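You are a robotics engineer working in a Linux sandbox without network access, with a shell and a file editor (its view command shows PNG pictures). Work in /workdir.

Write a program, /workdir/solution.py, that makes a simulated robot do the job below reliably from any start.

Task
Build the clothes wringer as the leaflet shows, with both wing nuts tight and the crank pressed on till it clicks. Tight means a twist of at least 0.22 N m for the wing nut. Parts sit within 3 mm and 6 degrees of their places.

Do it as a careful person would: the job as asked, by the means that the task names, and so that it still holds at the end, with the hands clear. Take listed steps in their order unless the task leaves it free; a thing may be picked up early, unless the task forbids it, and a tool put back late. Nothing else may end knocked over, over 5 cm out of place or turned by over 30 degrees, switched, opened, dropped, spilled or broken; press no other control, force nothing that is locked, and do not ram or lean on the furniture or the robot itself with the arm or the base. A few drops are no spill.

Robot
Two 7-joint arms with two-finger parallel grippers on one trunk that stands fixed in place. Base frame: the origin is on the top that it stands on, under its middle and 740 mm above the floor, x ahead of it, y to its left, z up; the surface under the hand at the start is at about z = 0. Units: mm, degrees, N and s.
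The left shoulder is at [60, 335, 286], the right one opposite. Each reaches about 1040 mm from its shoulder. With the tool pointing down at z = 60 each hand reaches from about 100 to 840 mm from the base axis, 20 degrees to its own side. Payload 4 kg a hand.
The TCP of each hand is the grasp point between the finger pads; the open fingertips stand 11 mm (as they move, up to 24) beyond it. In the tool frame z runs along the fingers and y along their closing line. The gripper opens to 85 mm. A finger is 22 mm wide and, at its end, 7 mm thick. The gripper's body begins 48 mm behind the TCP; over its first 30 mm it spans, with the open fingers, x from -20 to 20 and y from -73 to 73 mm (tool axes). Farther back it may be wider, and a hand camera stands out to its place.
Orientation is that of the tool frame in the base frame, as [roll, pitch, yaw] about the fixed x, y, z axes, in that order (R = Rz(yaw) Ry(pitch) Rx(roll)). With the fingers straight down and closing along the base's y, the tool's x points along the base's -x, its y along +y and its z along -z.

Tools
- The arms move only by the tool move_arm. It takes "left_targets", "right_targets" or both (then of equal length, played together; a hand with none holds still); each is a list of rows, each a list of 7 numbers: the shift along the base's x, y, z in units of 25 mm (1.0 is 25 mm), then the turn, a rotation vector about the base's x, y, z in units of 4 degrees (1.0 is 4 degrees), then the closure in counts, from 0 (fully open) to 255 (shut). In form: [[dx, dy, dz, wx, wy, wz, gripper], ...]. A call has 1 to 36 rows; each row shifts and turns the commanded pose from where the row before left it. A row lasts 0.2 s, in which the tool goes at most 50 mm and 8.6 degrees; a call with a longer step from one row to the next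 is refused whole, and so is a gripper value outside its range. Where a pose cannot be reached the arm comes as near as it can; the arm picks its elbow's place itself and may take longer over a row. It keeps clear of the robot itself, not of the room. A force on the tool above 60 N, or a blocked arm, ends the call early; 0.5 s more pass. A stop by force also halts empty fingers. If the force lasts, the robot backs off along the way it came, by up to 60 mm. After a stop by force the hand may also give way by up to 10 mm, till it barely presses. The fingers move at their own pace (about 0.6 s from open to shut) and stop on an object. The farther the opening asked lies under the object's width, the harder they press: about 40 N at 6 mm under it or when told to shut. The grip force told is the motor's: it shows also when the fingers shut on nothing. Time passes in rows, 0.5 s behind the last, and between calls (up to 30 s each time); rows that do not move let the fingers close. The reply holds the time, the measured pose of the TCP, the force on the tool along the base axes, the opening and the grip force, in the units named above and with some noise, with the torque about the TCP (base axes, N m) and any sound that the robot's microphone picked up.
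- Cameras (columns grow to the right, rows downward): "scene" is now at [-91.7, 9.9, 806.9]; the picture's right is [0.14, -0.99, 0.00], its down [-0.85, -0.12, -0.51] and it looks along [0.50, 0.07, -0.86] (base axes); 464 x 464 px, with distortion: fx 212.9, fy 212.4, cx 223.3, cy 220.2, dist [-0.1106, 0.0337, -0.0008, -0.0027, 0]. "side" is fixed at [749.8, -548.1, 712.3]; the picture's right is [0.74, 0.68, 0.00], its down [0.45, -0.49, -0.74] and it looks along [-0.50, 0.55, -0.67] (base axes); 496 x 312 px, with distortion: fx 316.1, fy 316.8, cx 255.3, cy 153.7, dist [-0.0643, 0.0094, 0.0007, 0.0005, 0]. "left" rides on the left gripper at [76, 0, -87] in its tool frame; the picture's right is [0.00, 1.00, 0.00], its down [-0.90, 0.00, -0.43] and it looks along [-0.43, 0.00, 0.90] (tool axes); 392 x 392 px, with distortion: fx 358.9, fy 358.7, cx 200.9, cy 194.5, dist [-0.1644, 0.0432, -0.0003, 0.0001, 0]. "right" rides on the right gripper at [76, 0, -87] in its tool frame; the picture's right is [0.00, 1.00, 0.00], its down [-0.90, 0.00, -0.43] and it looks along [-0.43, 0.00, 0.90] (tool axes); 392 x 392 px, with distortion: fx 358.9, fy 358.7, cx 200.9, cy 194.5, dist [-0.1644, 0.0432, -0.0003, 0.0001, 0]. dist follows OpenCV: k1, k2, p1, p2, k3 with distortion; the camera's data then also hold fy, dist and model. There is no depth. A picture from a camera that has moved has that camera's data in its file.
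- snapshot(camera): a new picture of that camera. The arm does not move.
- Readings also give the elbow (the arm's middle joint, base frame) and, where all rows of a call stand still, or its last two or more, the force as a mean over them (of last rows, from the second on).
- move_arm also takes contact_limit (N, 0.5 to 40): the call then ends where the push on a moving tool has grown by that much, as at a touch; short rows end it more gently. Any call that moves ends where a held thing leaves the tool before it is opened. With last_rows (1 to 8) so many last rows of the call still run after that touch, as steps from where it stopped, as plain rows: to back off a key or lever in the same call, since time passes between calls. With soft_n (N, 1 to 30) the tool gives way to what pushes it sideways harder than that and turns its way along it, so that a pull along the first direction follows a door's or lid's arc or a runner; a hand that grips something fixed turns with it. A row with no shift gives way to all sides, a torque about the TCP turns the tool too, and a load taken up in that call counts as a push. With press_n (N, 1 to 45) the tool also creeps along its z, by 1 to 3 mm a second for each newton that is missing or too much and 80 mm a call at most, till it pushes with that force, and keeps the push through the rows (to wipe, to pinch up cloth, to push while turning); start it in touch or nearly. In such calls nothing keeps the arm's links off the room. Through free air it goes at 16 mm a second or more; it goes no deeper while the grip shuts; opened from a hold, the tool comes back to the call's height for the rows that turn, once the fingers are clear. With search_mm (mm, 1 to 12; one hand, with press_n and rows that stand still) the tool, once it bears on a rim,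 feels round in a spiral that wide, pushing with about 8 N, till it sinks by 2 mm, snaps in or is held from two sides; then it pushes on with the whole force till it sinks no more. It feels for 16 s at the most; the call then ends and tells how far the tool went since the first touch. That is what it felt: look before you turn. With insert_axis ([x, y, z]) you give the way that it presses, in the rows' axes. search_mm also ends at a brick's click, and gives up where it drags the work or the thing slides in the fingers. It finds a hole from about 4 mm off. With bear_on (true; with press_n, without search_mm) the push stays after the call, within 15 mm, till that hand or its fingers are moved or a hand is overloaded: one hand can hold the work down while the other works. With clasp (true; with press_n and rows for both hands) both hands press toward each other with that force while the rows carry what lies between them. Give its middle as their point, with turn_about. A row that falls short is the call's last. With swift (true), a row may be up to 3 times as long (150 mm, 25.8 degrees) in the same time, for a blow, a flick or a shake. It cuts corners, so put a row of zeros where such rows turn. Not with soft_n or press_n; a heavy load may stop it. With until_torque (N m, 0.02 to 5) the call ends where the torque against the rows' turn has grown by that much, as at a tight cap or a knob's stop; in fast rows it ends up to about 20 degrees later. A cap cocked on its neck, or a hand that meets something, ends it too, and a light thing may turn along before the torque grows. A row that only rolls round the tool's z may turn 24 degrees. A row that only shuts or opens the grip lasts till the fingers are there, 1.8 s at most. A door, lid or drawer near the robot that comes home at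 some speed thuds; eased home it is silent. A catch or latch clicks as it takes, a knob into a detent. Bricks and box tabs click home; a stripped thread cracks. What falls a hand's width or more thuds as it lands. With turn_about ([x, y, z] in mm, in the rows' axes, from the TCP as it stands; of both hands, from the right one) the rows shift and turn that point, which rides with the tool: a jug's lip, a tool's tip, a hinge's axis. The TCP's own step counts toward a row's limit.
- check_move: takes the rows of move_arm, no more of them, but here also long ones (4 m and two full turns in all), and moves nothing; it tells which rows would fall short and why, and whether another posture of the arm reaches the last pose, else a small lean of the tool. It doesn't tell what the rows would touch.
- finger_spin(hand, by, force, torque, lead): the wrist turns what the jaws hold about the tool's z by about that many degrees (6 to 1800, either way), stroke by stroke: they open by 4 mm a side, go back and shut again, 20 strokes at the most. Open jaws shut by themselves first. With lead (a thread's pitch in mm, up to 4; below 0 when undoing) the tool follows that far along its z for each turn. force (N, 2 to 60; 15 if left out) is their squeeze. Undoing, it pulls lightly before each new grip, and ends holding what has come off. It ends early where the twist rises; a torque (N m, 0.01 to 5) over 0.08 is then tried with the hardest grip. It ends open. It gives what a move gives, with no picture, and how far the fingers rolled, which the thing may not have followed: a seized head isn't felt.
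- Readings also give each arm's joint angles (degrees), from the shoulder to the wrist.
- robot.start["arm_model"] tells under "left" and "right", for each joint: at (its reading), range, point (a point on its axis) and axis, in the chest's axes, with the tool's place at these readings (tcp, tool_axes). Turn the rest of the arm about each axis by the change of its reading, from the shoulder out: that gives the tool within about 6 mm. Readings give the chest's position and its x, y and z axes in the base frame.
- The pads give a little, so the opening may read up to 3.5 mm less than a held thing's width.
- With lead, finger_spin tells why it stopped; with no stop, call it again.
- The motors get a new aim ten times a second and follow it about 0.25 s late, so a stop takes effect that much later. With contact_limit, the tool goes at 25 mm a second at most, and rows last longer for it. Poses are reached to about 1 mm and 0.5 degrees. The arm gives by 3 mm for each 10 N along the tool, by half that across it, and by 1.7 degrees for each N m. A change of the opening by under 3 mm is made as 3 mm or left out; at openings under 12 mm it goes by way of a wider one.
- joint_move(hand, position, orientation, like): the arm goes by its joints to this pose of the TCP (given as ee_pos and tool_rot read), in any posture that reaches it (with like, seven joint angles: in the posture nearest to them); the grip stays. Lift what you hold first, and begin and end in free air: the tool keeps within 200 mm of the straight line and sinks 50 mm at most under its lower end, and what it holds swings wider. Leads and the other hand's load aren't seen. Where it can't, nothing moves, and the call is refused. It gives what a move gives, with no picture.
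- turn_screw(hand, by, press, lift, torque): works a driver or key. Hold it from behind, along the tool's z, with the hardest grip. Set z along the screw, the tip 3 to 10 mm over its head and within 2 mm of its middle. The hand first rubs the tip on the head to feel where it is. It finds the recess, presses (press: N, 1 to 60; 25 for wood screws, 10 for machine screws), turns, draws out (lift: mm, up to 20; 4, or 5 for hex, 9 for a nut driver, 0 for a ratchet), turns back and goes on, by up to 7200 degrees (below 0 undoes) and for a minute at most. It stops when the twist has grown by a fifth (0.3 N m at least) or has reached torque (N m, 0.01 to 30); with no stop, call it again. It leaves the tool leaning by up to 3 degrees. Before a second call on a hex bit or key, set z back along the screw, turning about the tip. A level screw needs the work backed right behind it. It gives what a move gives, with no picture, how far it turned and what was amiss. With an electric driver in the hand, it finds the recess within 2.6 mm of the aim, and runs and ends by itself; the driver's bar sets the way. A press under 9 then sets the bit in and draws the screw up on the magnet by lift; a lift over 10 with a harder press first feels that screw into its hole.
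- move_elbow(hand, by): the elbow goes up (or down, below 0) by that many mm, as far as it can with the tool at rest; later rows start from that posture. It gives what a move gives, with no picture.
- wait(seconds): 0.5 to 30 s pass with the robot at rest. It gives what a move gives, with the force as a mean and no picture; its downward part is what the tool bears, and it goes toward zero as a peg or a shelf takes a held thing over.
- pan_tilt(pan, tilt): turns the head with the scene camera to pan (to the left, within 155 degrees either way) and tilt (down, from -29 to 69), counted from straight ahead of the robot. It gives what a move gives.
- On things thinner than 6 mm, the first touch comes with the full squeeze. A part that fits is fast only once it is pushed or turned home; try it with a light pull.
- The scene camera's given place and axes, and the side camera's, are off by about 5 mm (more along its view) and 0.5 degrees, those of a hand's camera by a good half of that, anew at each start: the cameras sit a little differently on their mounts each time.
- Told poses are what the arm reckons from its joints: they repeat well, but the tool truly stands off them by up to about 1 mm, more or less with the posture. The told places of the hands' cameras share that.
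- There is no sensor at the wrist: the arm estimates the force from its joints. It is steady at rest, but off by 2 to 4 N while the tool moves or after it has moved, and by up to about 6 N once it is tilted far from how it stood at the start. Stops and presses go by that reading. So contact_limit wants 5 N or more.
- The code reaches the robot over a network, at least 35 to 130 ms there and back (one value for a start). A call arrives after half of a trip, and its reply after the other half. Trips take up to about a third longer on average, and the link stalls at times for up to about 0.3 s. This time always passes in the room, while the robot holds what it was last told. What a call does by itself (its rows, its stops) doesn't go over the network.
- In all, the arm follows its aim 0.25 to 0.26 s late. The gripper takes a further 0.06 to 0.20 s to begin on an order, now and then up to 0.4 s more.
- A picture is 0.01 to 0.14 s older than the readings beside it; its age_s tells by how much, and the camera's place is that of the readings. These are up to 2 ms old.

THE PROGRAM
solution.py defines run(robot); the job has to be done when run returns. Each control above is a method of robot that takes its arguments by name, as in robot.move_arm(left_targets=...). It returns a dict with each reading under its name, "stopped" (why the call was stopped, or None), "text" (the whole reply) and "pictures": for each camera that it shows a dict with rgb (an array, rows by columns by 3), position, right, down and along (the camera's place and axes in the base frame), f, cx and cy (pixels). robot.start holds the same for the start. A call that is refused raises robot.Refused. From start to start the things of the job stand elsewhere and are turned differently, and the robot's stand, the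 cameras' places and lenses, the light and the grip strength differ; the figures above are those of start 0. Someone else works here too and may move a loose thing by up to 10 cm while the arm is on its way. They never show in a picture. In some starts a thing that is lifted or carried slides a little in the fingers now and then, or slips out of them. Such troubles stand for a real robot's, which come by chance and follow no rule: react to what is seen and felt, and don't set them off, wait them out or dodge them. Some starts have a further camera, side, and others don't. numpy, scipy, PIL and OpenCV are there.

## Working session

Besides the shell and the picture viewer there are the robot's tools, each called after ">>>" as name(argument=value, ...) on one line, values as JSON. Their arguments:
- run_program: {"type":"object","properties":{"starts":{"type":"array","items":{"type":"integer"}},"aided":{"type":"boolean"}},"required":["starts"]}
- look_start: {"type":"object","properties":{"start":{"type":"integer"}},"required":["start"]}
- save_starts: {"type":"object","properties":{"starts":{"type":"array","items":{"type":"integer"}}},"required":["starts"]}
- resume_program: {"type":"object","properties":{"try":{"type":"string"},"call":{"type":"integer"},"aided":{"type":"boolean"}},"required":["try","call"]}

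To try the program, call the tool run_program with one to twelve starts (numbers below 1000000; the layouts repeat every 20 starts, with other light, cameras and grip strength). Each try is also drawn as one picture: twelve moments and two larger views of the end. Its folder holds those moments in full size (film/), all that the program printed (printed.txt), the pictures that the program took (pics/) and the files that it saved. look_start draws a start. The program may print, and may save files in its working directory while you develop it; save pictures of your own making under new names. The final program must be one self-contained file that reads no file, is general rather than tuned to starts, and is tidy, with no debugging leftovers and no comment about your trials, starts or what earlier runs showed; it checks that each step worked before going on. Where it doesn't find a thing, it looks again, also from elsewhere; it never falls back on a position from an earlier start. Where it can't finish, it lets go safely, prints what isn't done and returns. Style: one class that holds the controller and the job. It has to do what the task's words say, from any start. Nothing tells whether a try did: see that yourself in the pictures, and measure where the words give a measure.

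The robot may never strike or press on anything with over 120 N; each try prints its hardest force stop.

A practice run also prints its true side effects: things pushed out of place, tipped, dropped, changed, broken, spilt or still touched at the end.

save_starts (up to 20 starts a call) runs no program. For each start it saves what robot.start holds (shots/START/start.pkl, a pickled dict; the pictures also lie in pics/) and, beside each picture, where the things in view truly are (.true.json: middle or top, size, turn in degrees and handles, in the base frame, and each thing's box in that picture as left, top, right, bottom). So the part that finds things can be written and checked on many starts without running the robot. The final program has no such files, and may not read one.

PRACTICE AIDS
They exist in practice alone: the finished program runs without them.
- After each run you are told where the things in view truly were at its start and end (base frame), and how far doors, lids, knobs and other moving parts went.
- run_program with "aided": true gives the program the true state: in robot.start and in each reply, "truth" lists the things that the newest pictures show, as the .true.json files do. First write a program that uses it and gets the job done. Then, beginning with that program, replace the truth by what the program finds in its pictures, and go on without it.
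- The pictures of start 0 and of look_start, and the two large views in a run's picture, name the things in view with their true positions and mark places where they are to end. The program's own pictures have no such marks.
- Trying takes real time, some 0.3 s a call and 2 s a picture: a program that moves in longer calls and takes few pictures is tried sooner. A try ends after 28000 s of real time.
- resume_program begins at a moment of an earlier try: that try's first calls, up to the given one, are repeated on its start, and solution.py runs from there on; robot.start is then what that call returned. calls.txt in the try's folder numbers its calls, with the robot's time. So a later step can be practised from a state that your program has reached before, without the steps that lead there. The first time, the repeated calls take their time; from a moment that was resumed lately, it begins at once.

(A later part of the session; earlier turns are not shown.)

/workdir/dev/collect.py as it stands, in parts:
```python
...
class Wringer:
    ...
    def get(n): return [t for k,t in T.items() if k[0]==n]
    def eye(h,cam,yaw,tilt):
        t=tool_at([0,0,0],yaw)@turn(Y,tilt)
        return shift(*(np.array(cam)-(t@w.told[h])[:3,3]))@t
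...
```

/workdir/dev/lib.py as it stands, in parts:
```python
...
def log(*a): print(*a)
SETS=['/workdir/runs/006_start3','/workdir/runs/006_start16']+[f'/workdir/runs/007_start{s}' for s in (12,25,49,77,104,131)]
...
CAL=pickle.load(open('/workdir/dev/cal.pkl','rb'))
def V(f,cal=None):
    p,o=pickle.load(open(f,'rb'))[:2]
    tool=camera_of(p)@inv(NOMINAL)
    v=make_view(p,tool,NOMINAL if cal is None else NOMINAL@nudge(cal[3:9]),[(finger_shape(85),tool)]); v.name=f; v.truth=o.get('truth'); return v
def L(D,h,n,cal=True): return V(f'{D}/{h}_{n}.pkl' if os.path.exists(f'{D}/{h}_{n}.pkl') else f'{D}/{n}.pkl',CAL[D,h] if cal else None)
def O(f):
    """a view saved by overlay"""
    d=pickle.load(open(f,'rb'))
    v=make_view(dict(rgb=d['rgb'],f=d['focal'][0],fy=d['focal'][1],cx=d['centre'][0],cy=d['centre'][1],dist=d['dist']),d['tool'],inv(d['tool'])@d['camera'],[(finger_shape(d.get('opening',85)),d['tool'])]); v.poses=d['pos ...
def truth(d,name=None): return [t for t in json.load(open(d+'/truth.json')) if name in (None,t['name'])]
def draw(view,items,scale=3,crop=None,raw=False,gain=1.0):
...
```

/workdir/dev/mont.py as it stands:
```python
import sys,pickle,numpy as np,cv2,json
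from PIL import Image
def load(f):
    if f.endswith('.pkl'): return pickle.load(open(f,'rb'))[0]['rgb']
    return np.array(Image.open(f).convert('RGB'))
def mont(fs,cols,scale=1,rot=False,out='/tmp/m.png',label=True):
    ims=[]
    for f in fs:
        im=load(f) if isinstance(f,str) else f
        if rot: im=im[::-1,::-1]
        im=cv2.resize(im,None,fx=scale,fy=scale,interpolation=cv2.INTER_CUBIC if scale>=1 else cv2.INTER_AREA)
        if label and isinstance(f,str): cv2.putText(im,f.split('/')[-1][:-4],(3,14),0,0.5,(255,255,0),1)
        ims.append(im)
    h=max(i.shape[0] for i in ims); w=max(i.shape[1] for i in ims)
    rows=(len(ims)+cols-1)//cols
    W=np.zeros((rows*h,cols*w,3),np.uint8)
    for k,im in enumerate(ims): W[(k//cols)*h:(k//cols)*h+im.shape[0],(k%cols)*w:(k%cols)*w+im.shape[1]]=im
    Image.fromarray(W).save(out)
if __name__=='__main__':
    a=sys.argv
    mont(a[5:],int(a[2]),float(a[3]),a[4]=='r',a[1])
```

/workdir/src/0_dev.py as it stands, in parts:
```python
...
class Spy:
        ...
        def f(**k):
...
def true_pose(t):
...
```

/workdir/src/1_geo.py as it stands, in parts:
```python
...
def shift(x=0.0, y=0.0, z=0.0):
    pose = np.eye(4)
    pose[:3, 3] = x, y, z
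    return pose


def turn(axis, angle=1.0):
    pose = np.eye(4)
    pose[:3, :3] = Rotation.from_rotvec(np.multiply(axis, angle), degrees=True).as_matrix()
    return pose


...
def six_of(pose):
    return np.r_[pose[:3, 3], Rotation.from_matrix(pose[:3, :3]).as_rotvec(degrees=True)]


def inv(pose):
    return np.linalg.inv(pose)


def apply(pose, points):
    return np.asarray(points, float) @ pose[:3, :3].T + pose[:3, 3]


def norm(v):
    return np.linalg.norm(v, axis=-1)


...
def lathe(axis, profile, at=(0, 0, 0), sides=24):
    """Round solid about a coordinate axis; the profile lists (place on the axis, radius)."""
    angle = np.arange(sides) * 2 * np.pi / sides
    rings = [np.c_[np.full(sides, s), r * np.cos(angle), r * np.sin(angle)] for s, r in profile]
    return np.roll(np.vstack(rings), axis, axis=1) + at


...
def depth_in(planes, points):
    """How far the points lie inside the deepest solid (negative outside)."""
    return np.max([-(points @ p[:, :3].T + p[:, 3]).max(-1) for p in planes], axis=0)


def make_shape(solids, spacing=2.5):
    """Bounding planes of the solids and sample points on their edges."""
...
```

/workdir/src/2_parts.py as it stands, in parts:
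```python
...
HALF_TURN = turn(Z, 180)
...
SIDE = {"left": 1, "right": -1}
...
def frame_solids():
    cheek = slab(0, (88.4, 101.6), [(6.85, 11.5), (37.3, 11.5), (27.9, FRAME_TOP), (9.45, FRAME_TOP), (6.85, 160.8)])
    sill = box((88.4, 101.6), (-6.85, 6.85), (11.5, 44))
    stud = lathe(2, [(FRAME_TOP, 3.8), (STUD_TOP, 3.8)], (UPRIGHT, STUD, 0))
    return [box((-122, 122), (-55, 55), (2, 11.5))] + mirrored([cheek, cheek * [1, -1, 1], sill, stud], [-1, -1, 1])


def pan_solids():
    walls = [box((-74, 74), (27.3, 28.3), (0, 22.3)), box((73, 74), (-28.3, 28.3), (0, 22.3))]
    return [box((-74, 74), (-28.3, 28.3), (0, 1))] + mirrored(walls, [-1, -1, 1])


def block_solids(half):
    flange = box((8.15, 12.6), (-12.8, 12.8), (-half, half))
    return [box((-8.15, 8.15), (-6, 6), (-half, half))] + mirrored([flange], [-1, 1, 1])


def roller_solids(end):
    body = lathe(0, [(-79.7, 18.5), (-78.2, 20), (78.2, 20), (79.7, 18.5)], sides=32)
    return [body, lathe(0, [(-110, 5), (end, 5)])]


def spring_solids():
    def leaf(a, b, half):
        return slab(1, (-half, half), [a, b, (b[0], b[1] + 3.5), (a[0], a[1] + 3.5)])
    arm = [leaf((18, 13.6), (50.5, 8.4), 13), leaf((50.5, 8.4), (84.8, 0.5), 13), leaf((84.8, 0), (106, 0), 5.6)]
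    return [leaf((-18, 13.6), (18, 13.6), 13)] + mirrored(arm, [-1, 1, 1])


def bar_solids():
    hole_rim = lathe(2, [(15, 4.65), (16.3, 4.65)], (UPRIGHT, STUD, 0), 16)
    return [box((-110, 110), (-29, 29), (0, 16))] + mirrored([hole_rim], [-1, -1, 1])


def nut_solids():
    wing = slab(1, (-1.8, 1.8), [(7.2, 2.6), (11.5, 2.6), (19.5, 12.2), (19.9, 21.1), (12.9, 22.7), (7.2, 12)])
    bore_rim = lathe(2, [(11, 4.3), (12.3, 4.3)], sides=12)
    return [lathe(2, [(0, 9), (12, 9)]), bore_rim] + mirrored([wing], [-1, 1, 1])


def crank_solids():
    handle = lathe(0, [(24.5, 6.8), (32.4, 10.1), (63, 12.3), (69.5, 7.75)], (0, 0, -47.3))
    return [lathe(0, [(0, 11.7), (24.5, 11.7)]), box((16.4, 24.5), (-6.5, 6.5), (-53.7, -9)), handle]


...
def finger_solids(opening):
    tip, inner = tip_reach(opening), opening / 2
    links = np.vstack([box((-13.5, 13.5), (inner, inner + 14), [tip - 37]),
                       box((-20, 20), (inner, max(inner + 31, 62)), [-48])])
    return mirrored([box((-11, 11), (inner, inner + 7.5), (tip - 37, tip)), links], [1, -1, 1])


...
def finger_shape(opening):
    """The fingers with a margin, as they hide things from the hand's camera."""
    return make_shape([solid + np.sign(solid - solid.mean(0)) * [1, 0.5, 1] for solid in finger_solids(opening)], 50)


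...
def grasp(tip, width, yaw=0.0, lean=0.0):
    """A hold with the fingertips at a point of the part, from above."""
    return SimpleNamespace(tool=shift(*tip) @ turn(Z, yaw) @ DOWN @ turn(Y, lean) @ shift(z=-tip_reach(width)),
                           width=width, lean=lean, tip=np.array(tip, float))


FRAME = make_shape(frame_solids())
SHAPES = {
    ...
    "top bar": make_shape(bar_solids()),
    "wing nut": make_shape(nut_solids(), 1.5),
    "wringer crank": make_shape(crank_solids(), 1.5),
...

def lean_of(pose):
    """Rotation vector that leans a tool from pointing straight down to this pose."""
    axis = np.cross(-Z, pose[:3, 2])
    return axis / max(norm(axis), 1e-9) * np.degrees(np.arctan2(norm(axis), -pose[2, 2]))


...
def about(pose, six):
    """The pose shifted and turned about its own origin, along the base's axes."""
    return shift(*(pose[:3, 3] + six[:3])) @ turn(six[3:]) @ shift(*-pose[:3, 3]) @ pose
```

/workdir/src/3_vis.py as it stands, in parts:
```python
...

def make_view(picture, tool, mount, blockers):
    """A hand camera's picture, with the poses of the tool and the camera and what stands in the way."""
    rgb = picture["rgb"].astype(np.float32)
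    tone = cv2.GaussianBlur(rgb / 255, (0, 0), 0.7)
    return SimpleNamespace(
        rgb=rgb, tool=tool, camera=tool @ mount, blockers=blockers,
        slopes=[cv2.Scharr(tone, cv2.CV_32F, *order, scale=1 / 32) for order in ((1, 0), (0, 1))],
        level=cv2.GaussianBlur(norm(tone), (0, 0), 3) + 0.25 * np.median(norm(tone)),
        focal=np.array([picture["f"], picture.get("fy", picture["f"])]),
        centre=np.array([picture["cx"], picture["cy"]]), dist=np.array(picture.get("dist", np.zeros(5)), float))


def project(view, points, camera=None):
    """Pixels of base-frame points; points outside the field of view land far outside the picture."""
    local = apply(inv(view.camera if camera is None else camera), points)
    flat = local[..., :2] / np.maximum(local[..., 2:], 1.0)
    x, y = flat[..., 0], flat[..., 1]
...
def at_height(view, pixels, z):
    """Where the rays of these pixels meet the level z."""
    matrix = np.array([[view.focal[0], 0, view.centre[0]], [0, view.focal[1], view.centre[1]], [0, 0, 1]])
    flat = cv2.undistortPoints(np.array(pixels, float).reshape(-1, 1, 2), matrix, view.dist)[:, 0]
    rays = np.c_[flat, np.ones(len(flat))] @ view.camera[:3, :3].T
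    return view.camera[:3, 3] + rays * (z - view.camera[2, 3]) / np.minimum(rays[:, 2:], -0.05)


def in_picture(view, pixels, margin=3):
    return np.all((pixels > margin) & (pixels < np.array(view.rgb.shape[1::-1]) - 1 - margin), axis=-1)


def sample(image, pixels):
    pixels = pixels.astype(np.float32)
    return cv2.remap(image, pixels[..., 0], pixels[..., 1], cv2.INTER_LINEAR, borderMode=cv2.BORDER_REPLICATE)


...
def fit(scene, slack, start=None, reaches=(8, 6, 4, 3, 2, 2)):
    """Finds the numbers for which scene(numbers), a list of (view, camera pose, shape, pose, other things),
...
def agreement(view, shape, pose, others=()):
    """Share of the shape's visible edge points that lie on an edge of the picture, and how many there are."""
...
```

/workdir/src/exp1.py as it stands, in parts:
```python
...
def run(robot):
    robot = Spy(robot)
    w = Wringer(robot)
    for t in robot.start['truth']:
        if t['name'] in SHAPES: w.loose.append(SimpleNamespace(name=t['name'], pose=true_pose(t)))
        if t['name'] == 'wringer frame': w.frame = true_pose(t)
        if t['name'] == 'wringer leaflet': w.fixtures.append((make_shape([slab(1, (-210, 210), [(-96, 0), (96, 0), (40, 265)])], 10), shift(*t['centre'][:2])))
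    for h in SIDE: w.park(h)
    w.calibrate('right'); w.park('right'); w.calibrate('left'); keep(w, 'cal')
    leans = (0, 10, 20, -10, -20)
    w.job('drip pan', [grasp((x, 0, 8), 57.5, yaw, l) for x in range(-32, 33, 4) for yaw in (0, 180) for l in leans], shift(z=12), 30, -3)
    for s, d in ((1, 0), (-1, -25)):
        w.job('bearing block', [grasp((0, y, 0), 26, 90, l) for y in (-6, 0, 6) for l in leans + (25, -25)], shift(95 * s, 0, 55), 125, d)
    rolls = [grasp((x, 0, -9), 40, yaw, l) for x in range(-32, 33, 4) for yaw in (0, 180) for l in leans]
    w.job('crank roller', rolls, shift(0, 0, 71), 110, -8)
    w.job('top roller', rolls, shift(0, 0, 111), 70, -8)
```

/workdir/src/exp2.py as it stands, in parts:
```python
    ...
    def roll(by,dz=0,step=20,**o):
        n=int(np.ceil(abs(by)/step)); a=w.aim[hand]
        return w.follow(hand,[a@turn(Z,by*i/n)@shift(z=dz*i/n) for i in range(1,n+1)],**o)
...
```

View /tmp/m.png

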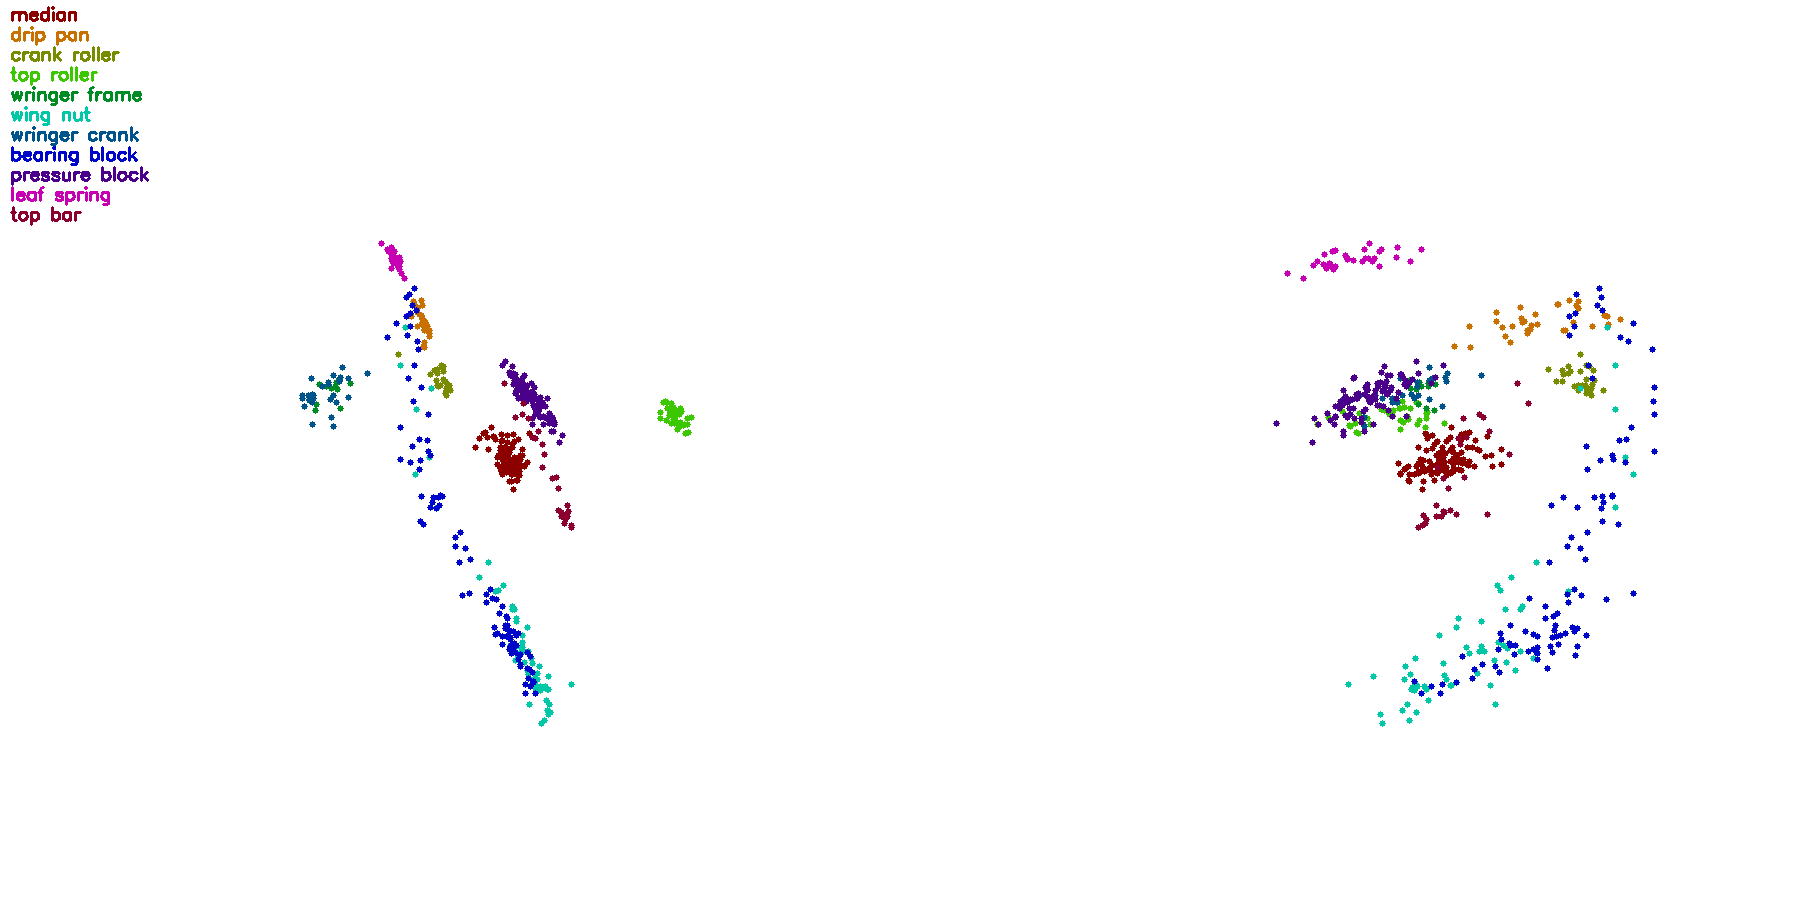

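```bash
cd /workdir; python3 - <<'E'
s=open('src/2_parts.py').read()
a=s.index('FRAME = make_shape(frame_solids())'); b=s.index('def lean_of(pose)')
s=s[:a]+'''def make_rest(shape, body, up):
    """A way to lie on a level top, with points on and around the body that are weighted for matching its outline."""
    pose = np.eye(4)
    pose[:3, :3] = Rotation.align_vectors([Z], [up])[0].as_matrix()
    pose[2, 3] = -apply(pose, shape.corners)[:, 2].min()
    corners = apply(pose, np.vstack(body))
    low, high = corners.min(0), corners.max(0)
    margin = 4 + 0.04 * norm(high - low)
    xs, ys = (np.linspace(low[i] - margin, high[i] + margin, 15) for i in (0, 1))
    columns = np.stack(np.meshgrid(xs, ys, np.arange(high[2], 0, -1.0)), -1).reshape(225, -1, 3)
    filled = depth_in(shape.planes[:len(body)], apply(inv(pose), columns)) > -0.3
    points, on = columns[np.arange(225), filled.argmax(1)], filled.any(1)
    points[~on, 2] = np.median(points[on, 2])
    return SimpleNamespace(pose=pose, points=points, on=on, radius=norm((high - low)[:2]) / 2,
                           middle=points[on].mean(0))


def make_part(body, colours, ups=(Z,), trim=(), spacing=2.5):
    """A shape with the tints of its body (see tint) and the directions that can point up when it lies loose."""
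    part = make_shape([*body, *trim], spacing)
    part.colours = np.array(colours)
    part.rests = [make_rest(part, body, up) for up in ups]
    return part


WOOD = np.array([(0.0, 0.0, 0.1), (0.05, -0.08, -0.4)])
GREEN = [(-0.42, 0.12, -0.25)]
BRASS = [(0.08, -0.47, -0.1), (0.0, -0.35, 0.45), (-0.17, -0.12, 0.75), (-0.21, 0.22, 0.8)]
PARTS = {
    "frame": make_part(frame_solids(), GREEN),
    "drip pan": make_part(pan_solids(), [(-0.18, 0.25, 0.0), (-0.18, 0.27, 0.55)]),
    "bearing block": make_part(block_solids(11), BRASS, (Z, X, Y), spacing=1.5),
    "crank roller": make_part(ROLLER, [(-0.14, 0.13, 0.5)], trim=[shaft(146), lathe(0, [(122.3, 9), (126.3, 9)])]),
    "top roller": make_part(ROLLER, [(0.42, 0.07, -0.3)], trim=[shaft(110)]),
    "pressure block": make_part(block_solids(14), [(0.11, 0.07, -0.6), (0.05, 0.15, -0.25)], (Z, X, Y), spacing=1.5),
    "leaf spring": make_part(spring_solids(), [(-0.25, 0.38, -0.45)]),
    "top bar": make_part(bar_solids(), [(0.16, -0.13, -0.05), (0.1, 0.03, 0.25)]),
    "wing nut": make_part(nut_solids(), BRASS, (Z, Y, -Z), spacing=1.5),
    "crank": make_part(crank_solids()[:2], GREEN, [(0.12, side, 0.12) for side in (1, -1)], crank_solids()[2:], 1.5),
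}
FRAME = PARTS["frame"]


'''+s[b:]
a=s.index('def roller_solids'); b=s.index('def spring_solids')
s=s[:a]+'''ROLLER = [lathe(0, [(-79.7, 18.5), (-78.2, 20), (78.2, 20), (79.7, 18.5)], sides=32)]


def shaft(end):
    return lathe(0, [(-110, 5), (end, 5)])


'''+s[b:]
open('src/2_parts.py','w').write(s)
s=open('src/3_vis.py').read()
s+='''

def tint(rgb):
    """Logarithms of red over green, of blue over green and of green."""
    red, green, blue = np.moveaxis(np.log(rgb + 4), -1, 0)
    return np.stack([red - green, blue - green, green], -1)


def likeness(view, colours):
    """For each pixel, how surely it has one of these tints, which are counted from the table's."""
    def near(anchors):
        return np.max([np.exp(-0.5 * (((view.tint - a) / (0.06, 0.08, 0.35)) ** 2).sum(-1)) for a in anchors], axis=0)
    wanted = near(colours)
    return (wanted / (wanted + near(WOOD) + 0.03)).astype(np.float32)


def outline_match(view, like, rest, points):
    """How well the likeness fills the outline and stays out of its surroundings; points are rows of rest.points."""
    pixels = project(view, points)
    seen = in_picture(view, pixels) & (sample(view.fingers, pixels) < 0.5)
    value = sample(like, pixels) * seen
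    on, off = rest.on, ~rest.on
    return (value[:, on].sum(1) / np.maximum(seen[:, on].sum(1), 0.8 * on.sum())
            - 0.7 * value[:, off].sum(1) / np.maximum(seen[:, off].sum(1), 1))


def refine(views, shape, pose, slack, others=(), reaches=(8, 6, 4, 3, 2, 2)):
    """The pose near the given one that fits the pictures best."""
    return about(pose, fit(lambda n: [(v, v.camera, shape, about(pose, n), others) for v in views], slack, reaches=reaches))


def guesses(view, like, rest, pixel):
    """The poses near a pixel at which the outline matches best, one for each fitting turn."""
    centre = at_height(view, [pixel], rest.middle[2] + 2)[0]
    steps = np.linspace(-1, 1, 5) * (2 + 0.12 * rest.radius)
    shifts = np.array([centre + (a, b, 0) for a in steps for b in steps])
    yaws = np.linspace(0, 360, int(24 + 0.4 * rest.radius) // 2 * 2, endpoint=False)
    turned = [turn(Z, yaw) @ shift(*-rest.middle) for yaw in yaws]
    points = np.array([apply(t, rest.points) for t in turned])[:, None] + shifts[:, None]
    match = outline_match(view, like, rest, points.reshape(-1, 225, 3)).reshape(len(yaws), -1)
    best = match.max(1)
    peaks = np.flatnonzero((best >= np.roll(best, 1)) & (best > np.roll(best, -1)))
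    return [(best[i], shift(*shifts[match[i].argmax()]) @ turned[i] @ rest.pose, rest) for i in peaks]


def search(view, part, allowed):
    """Sightings of a part in the picture, at places that allowed(point) lets through."""
    like = likeness(view, part.colours) * (view.fingers < 0.5)
    size = 0.55 * part.rests[0].radius * view.focal[0] / view.camera[2, 3]
    mass = cv2.GaussianBlur(cv2.resize(like, None, fx=0.5, fy=0.5, interpolation=cv2.INTER_AREA), (0, 0), size / 2)
    rows, columns = np.nonzero((mass == cv2.dilate(mass, np.ones((9, 9)))) & (mass > 0.05))
    pixels = 2 * np.c_[columns, rows][np.argsort(-mass[rows, columns])] + 0.5
    sightings = []
    for pixel in [p for p in pixels if allowed(at_height(view, [p], 15)[0])][:10]:
        options = sorted((g for rest in part.rests for g in guesses(view, like, rest, pixel)), key=lambda g: -g[0])
        fitted = []
        for match, pose, rest in options[:10]:
            if match > max(0.25, 0.6 * options[0][0]):
                pose = refine([view], part, pose, [4, 4, 1, 0.3, 0.3, 8], reaches=(6, 4, 3, 2, 2))
                match = outline_match(view, like, rest, apply(pose @ inv(rest.pose), rest.points)[None])[0]
                edges = agreement(view, part, pose)[0]
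                fitted.append(SimpleNamespace(pose=pose, rest=rest, score=edges + 0.6 * match, edges=edges, match=match))
        if fitted:
            sightings.append(max(fitted, key=lambda s: s.score))
    return sightings
'''
s=s.replace('''def make_view(picture, tool, mount, blockers):
    """A hand camera's picture, with the poses of the tool and the camera and what stands in the way."""''','''def make_view(picture, tool, mount, opening, table):
    """A hand camera's picture, with the poses of the tool and the camera; table is the table's tint."""''')
s=s.replace('''    return SimpleNamespace(
        rgb=rgb, tool=tool, camera=tool @ mount, blockers=blockers,''','''    view = SimpleNamespace(
        rgb=rgb, tool=tool, camera=tool @ mount, blockers=[(finger_shape(round(opening)), tool)],
        tint=tint(255 * tone) - table, fingers=np.zeros(rgb.shape[:2], np.float32),''')
s=s.replace('''np.zeros(5)), float))

''','''np.zeros(5)), float))
    for solid in finger_solids(opening):
        pixels = project(view, apply(tool, solid[:, None] * 0.5 + solid * 0.5).reshape(-1, 3))
        cv2.fillConvexPoly(view.fingers, cv2.convexHull(pixels.astype(np.int32)), 1.0)
    return view

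''',1)
open('src/3_vis.py','w').write(s)
s=open('dev/lib.py').read()
s=s.replace("[(finger_shape(85),tool)]); v.name","85,TABLE.get(f.rsplit('/',1)[0]+f.rsplit('/',1)[1][:4],np.array([.22,-.33,4.8]))); v.name").replace("[(finger_shape(d.get('opening',85)),d['tool'])])","d.get('opening',85),d.get('table',np.array([.22,-.33,4.8])))")
s=s.replace("def V(f","TABLE={D+h[:4]:tint(np.median(np.vstack([pickle.load(open(f'{D}/{h}_s{i}.pkl','rb'))[0]['rgb'].reshape(-1,3) for i in (0,1)]),0)) for D in SETS for h in SIDE}\ndef V(f")
open('dev/lib.py','w').write(s)
E
cat > dev/t_find.py <<'E'
exec(open('/workdir/dev/lib.py').read())
R={}
for D in SETS:
    t0=time.time(); T=truth(D); lf=truth(D,'wringer leaflet')[0]['centre']
    vs=[L(D,h,n) for h in SIDE for n in ('s0','s1')]
    ok=lambda p: 90<p[0]<620 and abs(p[1])<600 and not (p[0]>lf[0]-100 and abs(p[1]-lf[1])<230)
    for name,part in PARTS.items():
        tr=[t for t in T if t['name'].replace('wringer ','')==name]
        for t in tr: t['best']=None
        for v in vs:
            for s in search(v,part,ok):
                d=[norm((true_pose(t)-s.pose)[:2,3]) for t in tr]; t=tr[int(np.argmin(d))]; P=true_pose(t)
                ang=min(norm(six_of(inv(P@S)@s.pose)[3:]) for S in ([np.eye(4)] if 'crank' in name else [np.eye(4),HALF_TURN]))
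                good=min(d)<(8 if name!='crank' else 12) and ang<15
                if t['tilt']==90 and name=='wing nut': good=min(d)<14 and s.rest is part.rests[1]
                kind='good' if good else 'wrong' if min(d)<30 else 'false'
                R.setdefault((name,kind),[]).append(s.score)
                if kind!='false' and (t['best'] is None or s.score>t['best'][0]): t['best']=(round(s.score,2),kind,round(min(d),1),round(ang))
                if kind!='good' and s.score>0.8: print('  ',v.name[14:],name,kind,s.pose[:3,3],round(s.edges,2),round(s.match,2),round(min(d),1),round(ang))
        for t in tr:
            if not t['best'] or t['best'][1]!='good': print('MISSED',D,t['name'],t['centre'],t['best'])
            else: R.setdefault((name,'best'),[]).append(t['best'][0])
    print(D,time.time()-t0)
for k in sorted(R): print(k,len(R[k]),np.percentile(R[k],[0,50,100]))
E
python3 dev/t_find.py
```

```text
   006_start3/left_s0.pkl drip pan false [268.44 451.22   2.5 ] 0.63 0.46 158.6 0
   006_start3/left_s1.pkl drip pan wrong [278.23 301.26   1.51] 0.55 0.78 8.4 0
   006_start3/left_s1.pkl bearing block false [159.55  66.    13.04] 0.44 0.63 272.4 87
   006_start3/left_s1.pkl bearing block false [200.84 154.55  14.76] 0.47 0.62 359.8 101
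   006_start3/right_s1.pkl leaf spring wrong [ 269.89 -268.81    1.94] 0.77 0.9 10.1 1
   006_start3/right_s0.pkl wing nut false [ 251.45 -207.21    1.99] 0.47 0.62 282.7 105
   006_start3/right_s1.pkl wing nut false [ 252.08 -202.98    1.98] 0.46 0.73 279.0 100
/workdir/runs/006_start3 11.314695358276367
   006_start16/left_s1.pkl drip pan false [320.09 363.98   1.95] 0.49 0.66 171.3 0
   006_start16/left_s1.pkl bearing block false [166.49   2.15  12.95] 0.43 0.71 315.1 53
   006_start16/left_s1.pkl bearing block false [224.88  58.71  14.84] 0.7 0.49 363.9 97
   006_start16/left_s1.pkl bearing block false [363.9  -24.41  12.97] 0.43 0.67 288.0 13
   006_start16/right_s0.pkl wing nut false [ 237.99 -306.83   24.72] 0.52 0.62 318.8 118
   006_start16/right_s0.pkl wing nut false [ 295.57 -300.98   24.7 ] 0.58 0.64 332.9 90
   006_start16/right_s1.pkl wing nut false [ 295.98 -308.11   24.7 ] 0.54 0.64 339.5 111
   006_start16/right_s1.pkl wing nut false [ 236.12 -305.5     2.01] 0.47 0.64 317.0 110
/workdir/runs/006_start16 12.54910135269165
   007_start12/left_s1.pkl bearing block false [205.63  84.77  14.65] 0.5 0.57 287.7 117
   007_start12/right_s0.pkl bearing block wrong [ 301.36 -177.38   14.8 ] 0.68 0.38 8.8 111
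   007_start12/left_s1.pkl wing nut false [337.03  51.95  24.71] 0.56 0.46 132.3 106
   007_start12/right_s0.pkl wing nut false [ 233.55 -198.81   24.7 ] 0.56 0.64 274.2 105
   007_start12/right_s1.pkl wing nut false [ 304.63 -187.81    2.02] 0.49 0.64 279.6 95
   007_start12/right_s1.pkl wing nut false [ 232.35 -208.41   24.72] 0.47 0.65 283.7 93
/workdir/runs/007_start12 10.641755819320679
   007_start25/left_s1.pkl frame wrong [350.51 104.54  -0.47] 0.51 0.77 13.5 0
MISSED /workdir/runs/007_start25 wringer frame [349.0, 118.0, 101.0] (np.float64(0.97), 'wrong', np.float64(13.5), 0)
   007_start25/left_s1.pkl drip pan wrong [279.96 353.33   1.26] 0.6 0.96 10.3 0
   007_start25/left_s0.pkl bearing block false [189.84 204.15  14.74] 0.48 0.63 359.2 102
   007_start25/left_s1.pkl bearing block false [207.47 136.1   14.65] 0.52 0.47 291.8 103
   007_start25/right_s0.pkl pressure block wrong [ 349.34 -176.71   14.74] 0.63 0.44 5.8 99
   007_start25/right_s1.pkl pressure block wrong [ 346.13 -172.87   14.59] 0.85 0.61 0.9 90
MISSED /workdir/runs/007_start25 pressure block [346.0, -172.0, 18.0] (np.float64(1.21), 'wrong', np.float64(0.9), 90)
   007_start25/left_s0.pkl wing nut wrong [196.62 152.84   2.13] 0.69 0.27 16.8 111
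   007_start25/right_s1.pkl wing nut false [ 184.9  -152.32    1.92] 0.44 0.67 297.6 91
/workdir/runs/007_start25 12.022199630737305
   007_start49/left_s1.pkl drip pan false [270.55 363.69   1.98] 0.53 0.46 170.9 0
   007_start49/left_s1.pkl bearing block false [180.11  62.74  14.63] 0.61 0.54 367.8 93
   007_start49/right_s1.pkl bearing block false [144.49 -48.24  14.64] 0.57 0.41 260.3 91
   007_start49/right_s1.pkl bearing block false [179.5   58.57  14.78] 0.5 0.59 363.6 105
   007_start49/left_s1.pkl crank roller wrong [263.59 344.84  22.3 ] 0.56 0.58 4.2 176
   007_start49/left_s1.pkl top roller wrong [266.36 261.34  21.96] 0.45 0.75 9.8 1
   007_start49/left_s0.pkl wing nut false [581.22 526.7    1.85] 0.4 0.8 617.4 19
   007_start49/right_s0.pkl wing nut false [ 184.93 -304.3    24.75] 0.62 0.66 249.3 97
   007_start49/right_s0.pkl wing nut false [ 245.94 -301.86   24.76] 0.55 0.57 264.1 97
   007_start49/right_s1.pkl wing nut false [ 248.02 -310.14   24.74] 0.51 0.72 272.5 101
   007_start49/right_s1.pkl wing nut false [ 185.51 -309.28    2.  ] 0.58 0.56 254.3 103
/workdir/runs/007_start49 11.407378673553467
   007_start77/left_s0.pkl drip pan wrong [334.5  184.69   1.51] 0.56 0.95 9.5 0
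   007_start77/left_s1.pkl bearing block false [230.64  61.75  14.62] 0.57 0.55 365.8 98
   007_start77/right_s1.pkl bearing block false [202.78 -22.71  14.67] 0.59 0.46 283.5 94
   007_start77/left_s1.pkl top roller wrong [316.42 262.36  22.08] 0.49 0.75 8.8 0
   007_start77/right_s0.pkl wing nut false [ 238.28 -304.89    1.99] 0.4 0.72 293.7 96
   007_start77/right_s0.pkl wing nut false [ 299.65 -320.38   24.72] 0.49 0.59 320.7 94
   007_start77/right_s1.pkl wing nut false [ 303.11 -320.06   24.73] 0.51 0.64 321.4 94
   007_start77/right_s1.pkl wing nut false [ 235.54 -304.84   24.74] 0.48 0.59 293.4 91
/workdir/runs/007_start77 11.726402997970581
   007_start104/left_s1.pkl drip pan false [270.34 366.1    1.95] 0.59 0.41 173.4 2
   007_start104/left_s1.pkl bearing block false [336.66 -55.08  14.55] 0.55 0.43 264.8 115
   007_start104/left_s1.pkl bearing block false [206.82  43.62  12.97] 0.54 0.52 349.2 52
   007_start104/right_s1.pkl bearing block false [223.49 -30.74  14.88] 0.64 0.43 275.4 96
   007_start104/right_s1.pkl bearing block false [205.9   40.46  14.82] 0.56 0.45 346.0 99
   007_start104/right_s1.pkl pressure block wrong [ 297.78 -320.84   14.86] 0.67 0.52 1.5 90
   007_start104/left_s1.pkl wing nut false [341.28 -64.77   1.97] 0.49 0.6 132.3 93
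   007_start104/right_s0.pkl wing nut false [ 246.19 -301.64   24.76] 0.55 0.65 270.0 91
   007_start104/right_s0.pkl wing nut false [ 186.22 -304.75    1.99] 0.48 0.67 272.3 91
   007_start104/right_s1.pkl wing nut false [ 251.24 -306.38   24.71] 0.48 0.67 275.3 113
   007_start104/right_s1.pkl wing nut false [ 186.7  -307.98   24.78] 0.45 0.63 275.5 112
   007_start104/right_s1.pkl wing nut false [338.42 124.27  11.1 ] 0.67 0.25 157.4 104
/workdir/runs/007_start104 12.642219305038452
   007_start131/left_s0.pkl drip pan false [268.29 332.42   1.91] 0.54 0.52 139.9 0
   007_start131/left_s1.pkl drip pan false [269.09 358.11   1.87] 0.64 0.47 165.5 0
   007_start131/left_s1.pkl bearing block false [209.11 -22.72  14.63] 0.48 0.53 283.1 90
   007_start131/left_s1.pkl bearing block false [182.19  60.93  14.79] 0.5 0.6 366.0 101
   007_start131/right_s1.pkl bearing block false [178.71  61.31  14.77] 0.53 0.55 366.4 100
   007_start131/left_s1.pkl crank roller wrong [262.8  342.1   22.28] 0.6 0.76 1.4 180
   007_start131/right_s0.pkl wing nut false [ 183.19 -299.76   24.73] 0.46 0.64 271.4 100
   007_start131/right_s0.pkl wing nut false [ 245.47 -301.94   24.73] 0.56 0.62 272.7 93
   007_start131/right_s1.pkl wing nut false [ 244.83 -308.99   24.69] 0.49 0.58 279.6 91
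   007_start131/right_s1.pkl wing nut false [ 187.51 -305.83   24.71] 0.46 0.66 276.9 103
   007_start131/right_s0.pkl crank false [ 342.75 -185.22   13.73] 0.5 0.5 219.1 168
/workdir/runs/007_start131 12.582499027252197
('bearing block', 'best') 16 [1.21 1.31 1.38]
('bearing block', 'false') 119 [0.18 0.58 0.99]
('bearing block', 'good') 28 [1.14 1.27 1.38]
('bearing block', 'wrong') 1 [0.91 0.91 0.91]
('crank', 'best') 8 [1.26 1.29 1.37]
('crank', 'false') 28 [0.19 0.44 0.8 ]
('crank', 'good') 15 [1.16 1.26 1.37]
('crank', 'wrong') 1 [0.74 0.74 0.74]
('crank roller', 'best') 8 [1.32 1.35 1.43]
('crank roller', 'false') 17 [0.39 0.58 0.67]
('crank roller', 'good') 11 [0.7  1.33 1.43]
('crank roller', 'wrong') 2 [0.91 0.98 1.05]
('drip pan', 'best') 8 [1.12 1.19 1.43]
('drip pan', 'false') 20 [0.43 0.73 0.92]
('drip pan', 'good') 9 [1.11 1.17 1.43]
('drip pan', 'wrong') 7 [0.56 0.79 1.18]
('frame', 'best') 7 [1.31 1.4  1.41]
('frame', 'false') 6 [0.48 0.55 0.61]
('frame', 'good') 8 [1.02 1.37 1.41]
('frame', 'wrong') 3 [0.64 0.69 0.97]
('leaf spring', 'best') 8 [1.44 1.5  1.52]
('leaf spring', 'false') 11 [0.37 0.45 0.5 ]
('leaf spring', 'good') 12 [0.71 1.47 1.52]
('leaf spring', 'wrong') 2 [0.56 0.93 1.3 ]
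('pressure block', 'best') 15 [1.11 1.28 1.32]
('pressure block', 'false') 62 [0.21 0.39 0.66]
('pressure block', 'good') 28 [1.06 1.24 1.32]
('pressure block', 'wrong') 3 [0.9  0.98 1.21]
('top bar', 'best') 8 [0.89 1.38 1.4 ]
('top bar', 'good') 8 [0.89 1.37 1.4 ]
('top bar', 'wrong') 2 [0.57 0.63 0.68]
('top roller', 'best') 8 [1.32 1.4  1.46]
('top roller', 'good') 11 [0.86 1.39 1.46]
('top roller', 'wrong') 4 [0.43 0.76 0.94]
('wing nut', 'best') 16 [1.13 1.28 1.38]
('wing nut', 'false') 118 [0.27 0.64 1.01]
('wing nut', 'good') 29 [0.93 1.24 1.38]
('wing nut', 'wrong') 2 [0.61 0.73 0.85]
```

```bash
cd /workdir; python3 - <<'E'
exec(open('/workdir/dev/lib.py').read())
ims=[]
for D in SETS:
    for f in sorted(glob.glob(D+'/*wing-nut?.pkl')+glob.glob(D+'/*crank0.pkl')):
        h=os.path.basename(f).split('_')[0]; v=V(f,CAL[D,h]); name='wing nut' if 'nut' in f else 'crank'; P=PARTS[name]
        c=at_height(v,[[196,196]],15)[0]
        t0=time.time(); ss=search(v,P,lambda p:norm(p-c)<50); t0=time.time()-t0
        if not ss: print(f,'none'); continue
        s=max(ss,key=lambda s:s.score)
        if name=='wing nut' and s.rest is P.rests[0]: continue
        p=refine([v],P,s.pose,[3,3,1,8,8,4],reaches=(6,4,3,3,2,2,2))
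        print(f[14:],round(t0,2),round(s.score,2),'up',p[2,:3],'z',p[2,3].round(1),agreement(v,P,p))
        ims.append(draw(v,[(P,p)],2,300 if name=='wing nut' else 300,gain=1.3))
    v=L(D,'right','s0'); lf=truth(D,'wringer leaflet')[0]['centre']
    pts=np.array([(lf[0]-96+d,lf[1]+y,d*265/136) for d in (5,10,15) for y in range(-200,200,10)]); px=project(v,pts); ok=in_picture(v,px)&(sample(v.fingers,px[None])[0]<.5)
    if ok.any(): print('leaflet',np.percentile(sample(v.tint.astype(np.float32),px[ok][None])[0],[10,50,90],axis=0).T.round(2).tolist())
mont(ims,6,label=False)
E
```

```text
006_start3/left_wing-nut1.pkl 0.15 1.39 up [0.02 1.   0.02] z 11.1 (0.8851351351351351, 148)
006_start3/right_wringer-crank0.pkl 0.09 1.37 up [0.09 0.99 0.05] z 15.2 (0.8908450704225352, 284)
leaflet [[-0.18, -0.14, -0.14], [0.18, 0.21, 0.22], [-0.3, 0.27, 0.37]]
006_start16/left_wing-nut1.pkl 0.14 1.24 up [ 0.12  0.99 -0.08] z 10.9 (0.8136645962732919, 161)
006_start16/right_wringer-crank0.pkl 0.07 1.22 up [0.09 1.   0.03] z 14.9 (0.7777777777777778, 288)
leaflet [[-0.2, -0.13, -0.13], [0.14, 0.2, 0.21], [-0.35, 0.2, 0.3]]
007_start12/left_wing-nut1.pkl 0.15 1.17 up [-0.05  1.    0.07] z 11.0 (0.7549668874172185, 151)
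007_start12/right_wringer-crank0.pkl 0.08 1.34 up [0.1  0.99 0.06] z 14.8 (0.8506944444444444, 288)
leaflet [[-0.33, -0.15, -0.14], [0.07, 0.22, 0.22], [-0.56, 0.32, 0.43]]
007_start25/right_wringer-crank0.pkl 0.07 1.4 up [0.1  0.99 0.06] z 15.3 (0.8923611111111112, 288)
leaflet [[-0.2, -0.13, -0.11], [0.14, 0.2, 0.22], [-0.32, 0.33, 0.43]]
007_start49/left_wing-nut1.pkl 0.15 1.3 up [0.   1.   0.03] z 11.4 (0.8269230769230769, 156)
007_start49/right_wringer-crank0.pkl 0.08 1.32 up [0.09 1.   0.04] z 14.9 (0.8606271777003485, 287)
leaflet [[-0.29, -0.14, -0.13], [0.09, 0.19, 0.2], [-0.57, 0.31, 0.41]]
007_start77/left_wing-nut1.pkl 0.15 1.38 up [-0.02  1.   -0.01] z 11.0 (0.8765432098765432, 162)
007_start77/right_wringer-crank0.pkl 0.07 1.28 up [0.09 0.99 0.06] z 15.0 (0.8269896193771626, 289)
leaflet [[-0.21, -0.13, -0.13], [0.14, 0.19, 0.2], [-0.32, 0.24, 0.34]]
007_start104/left_wing-nut1.pkl 0.15 1.36 up [0.05 1.   0.01] z 11.1 (0.8176100628930818, 159)
007_start104/right_wringer-crank0.pkl 0.07 1.24 up [0.09 0.99 0.06] z 14.8 (0.7291666666666666, 288)
leaflet [[-0.22, -0.14, -0.13], [0.15, 0.2, 0.21], [-0.2, 0.39, 0.52]]
007_start131/left_wing-nut1.pkl 0.15 1.29 up [-0.02  1.   -0.06] z 11.1 (0.8072289156626506, 166)
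007_start131/right_wringer-crank0.pkl 0.09 1.25 up [0.09 0.99 0.05] z 14.9 (0.8536585365853658, 287)
leaflet [[-0.21, -0.13, -0.12], [0.12, 0.19, 0.2], [-0.35, 0.19, 0.29]]
```

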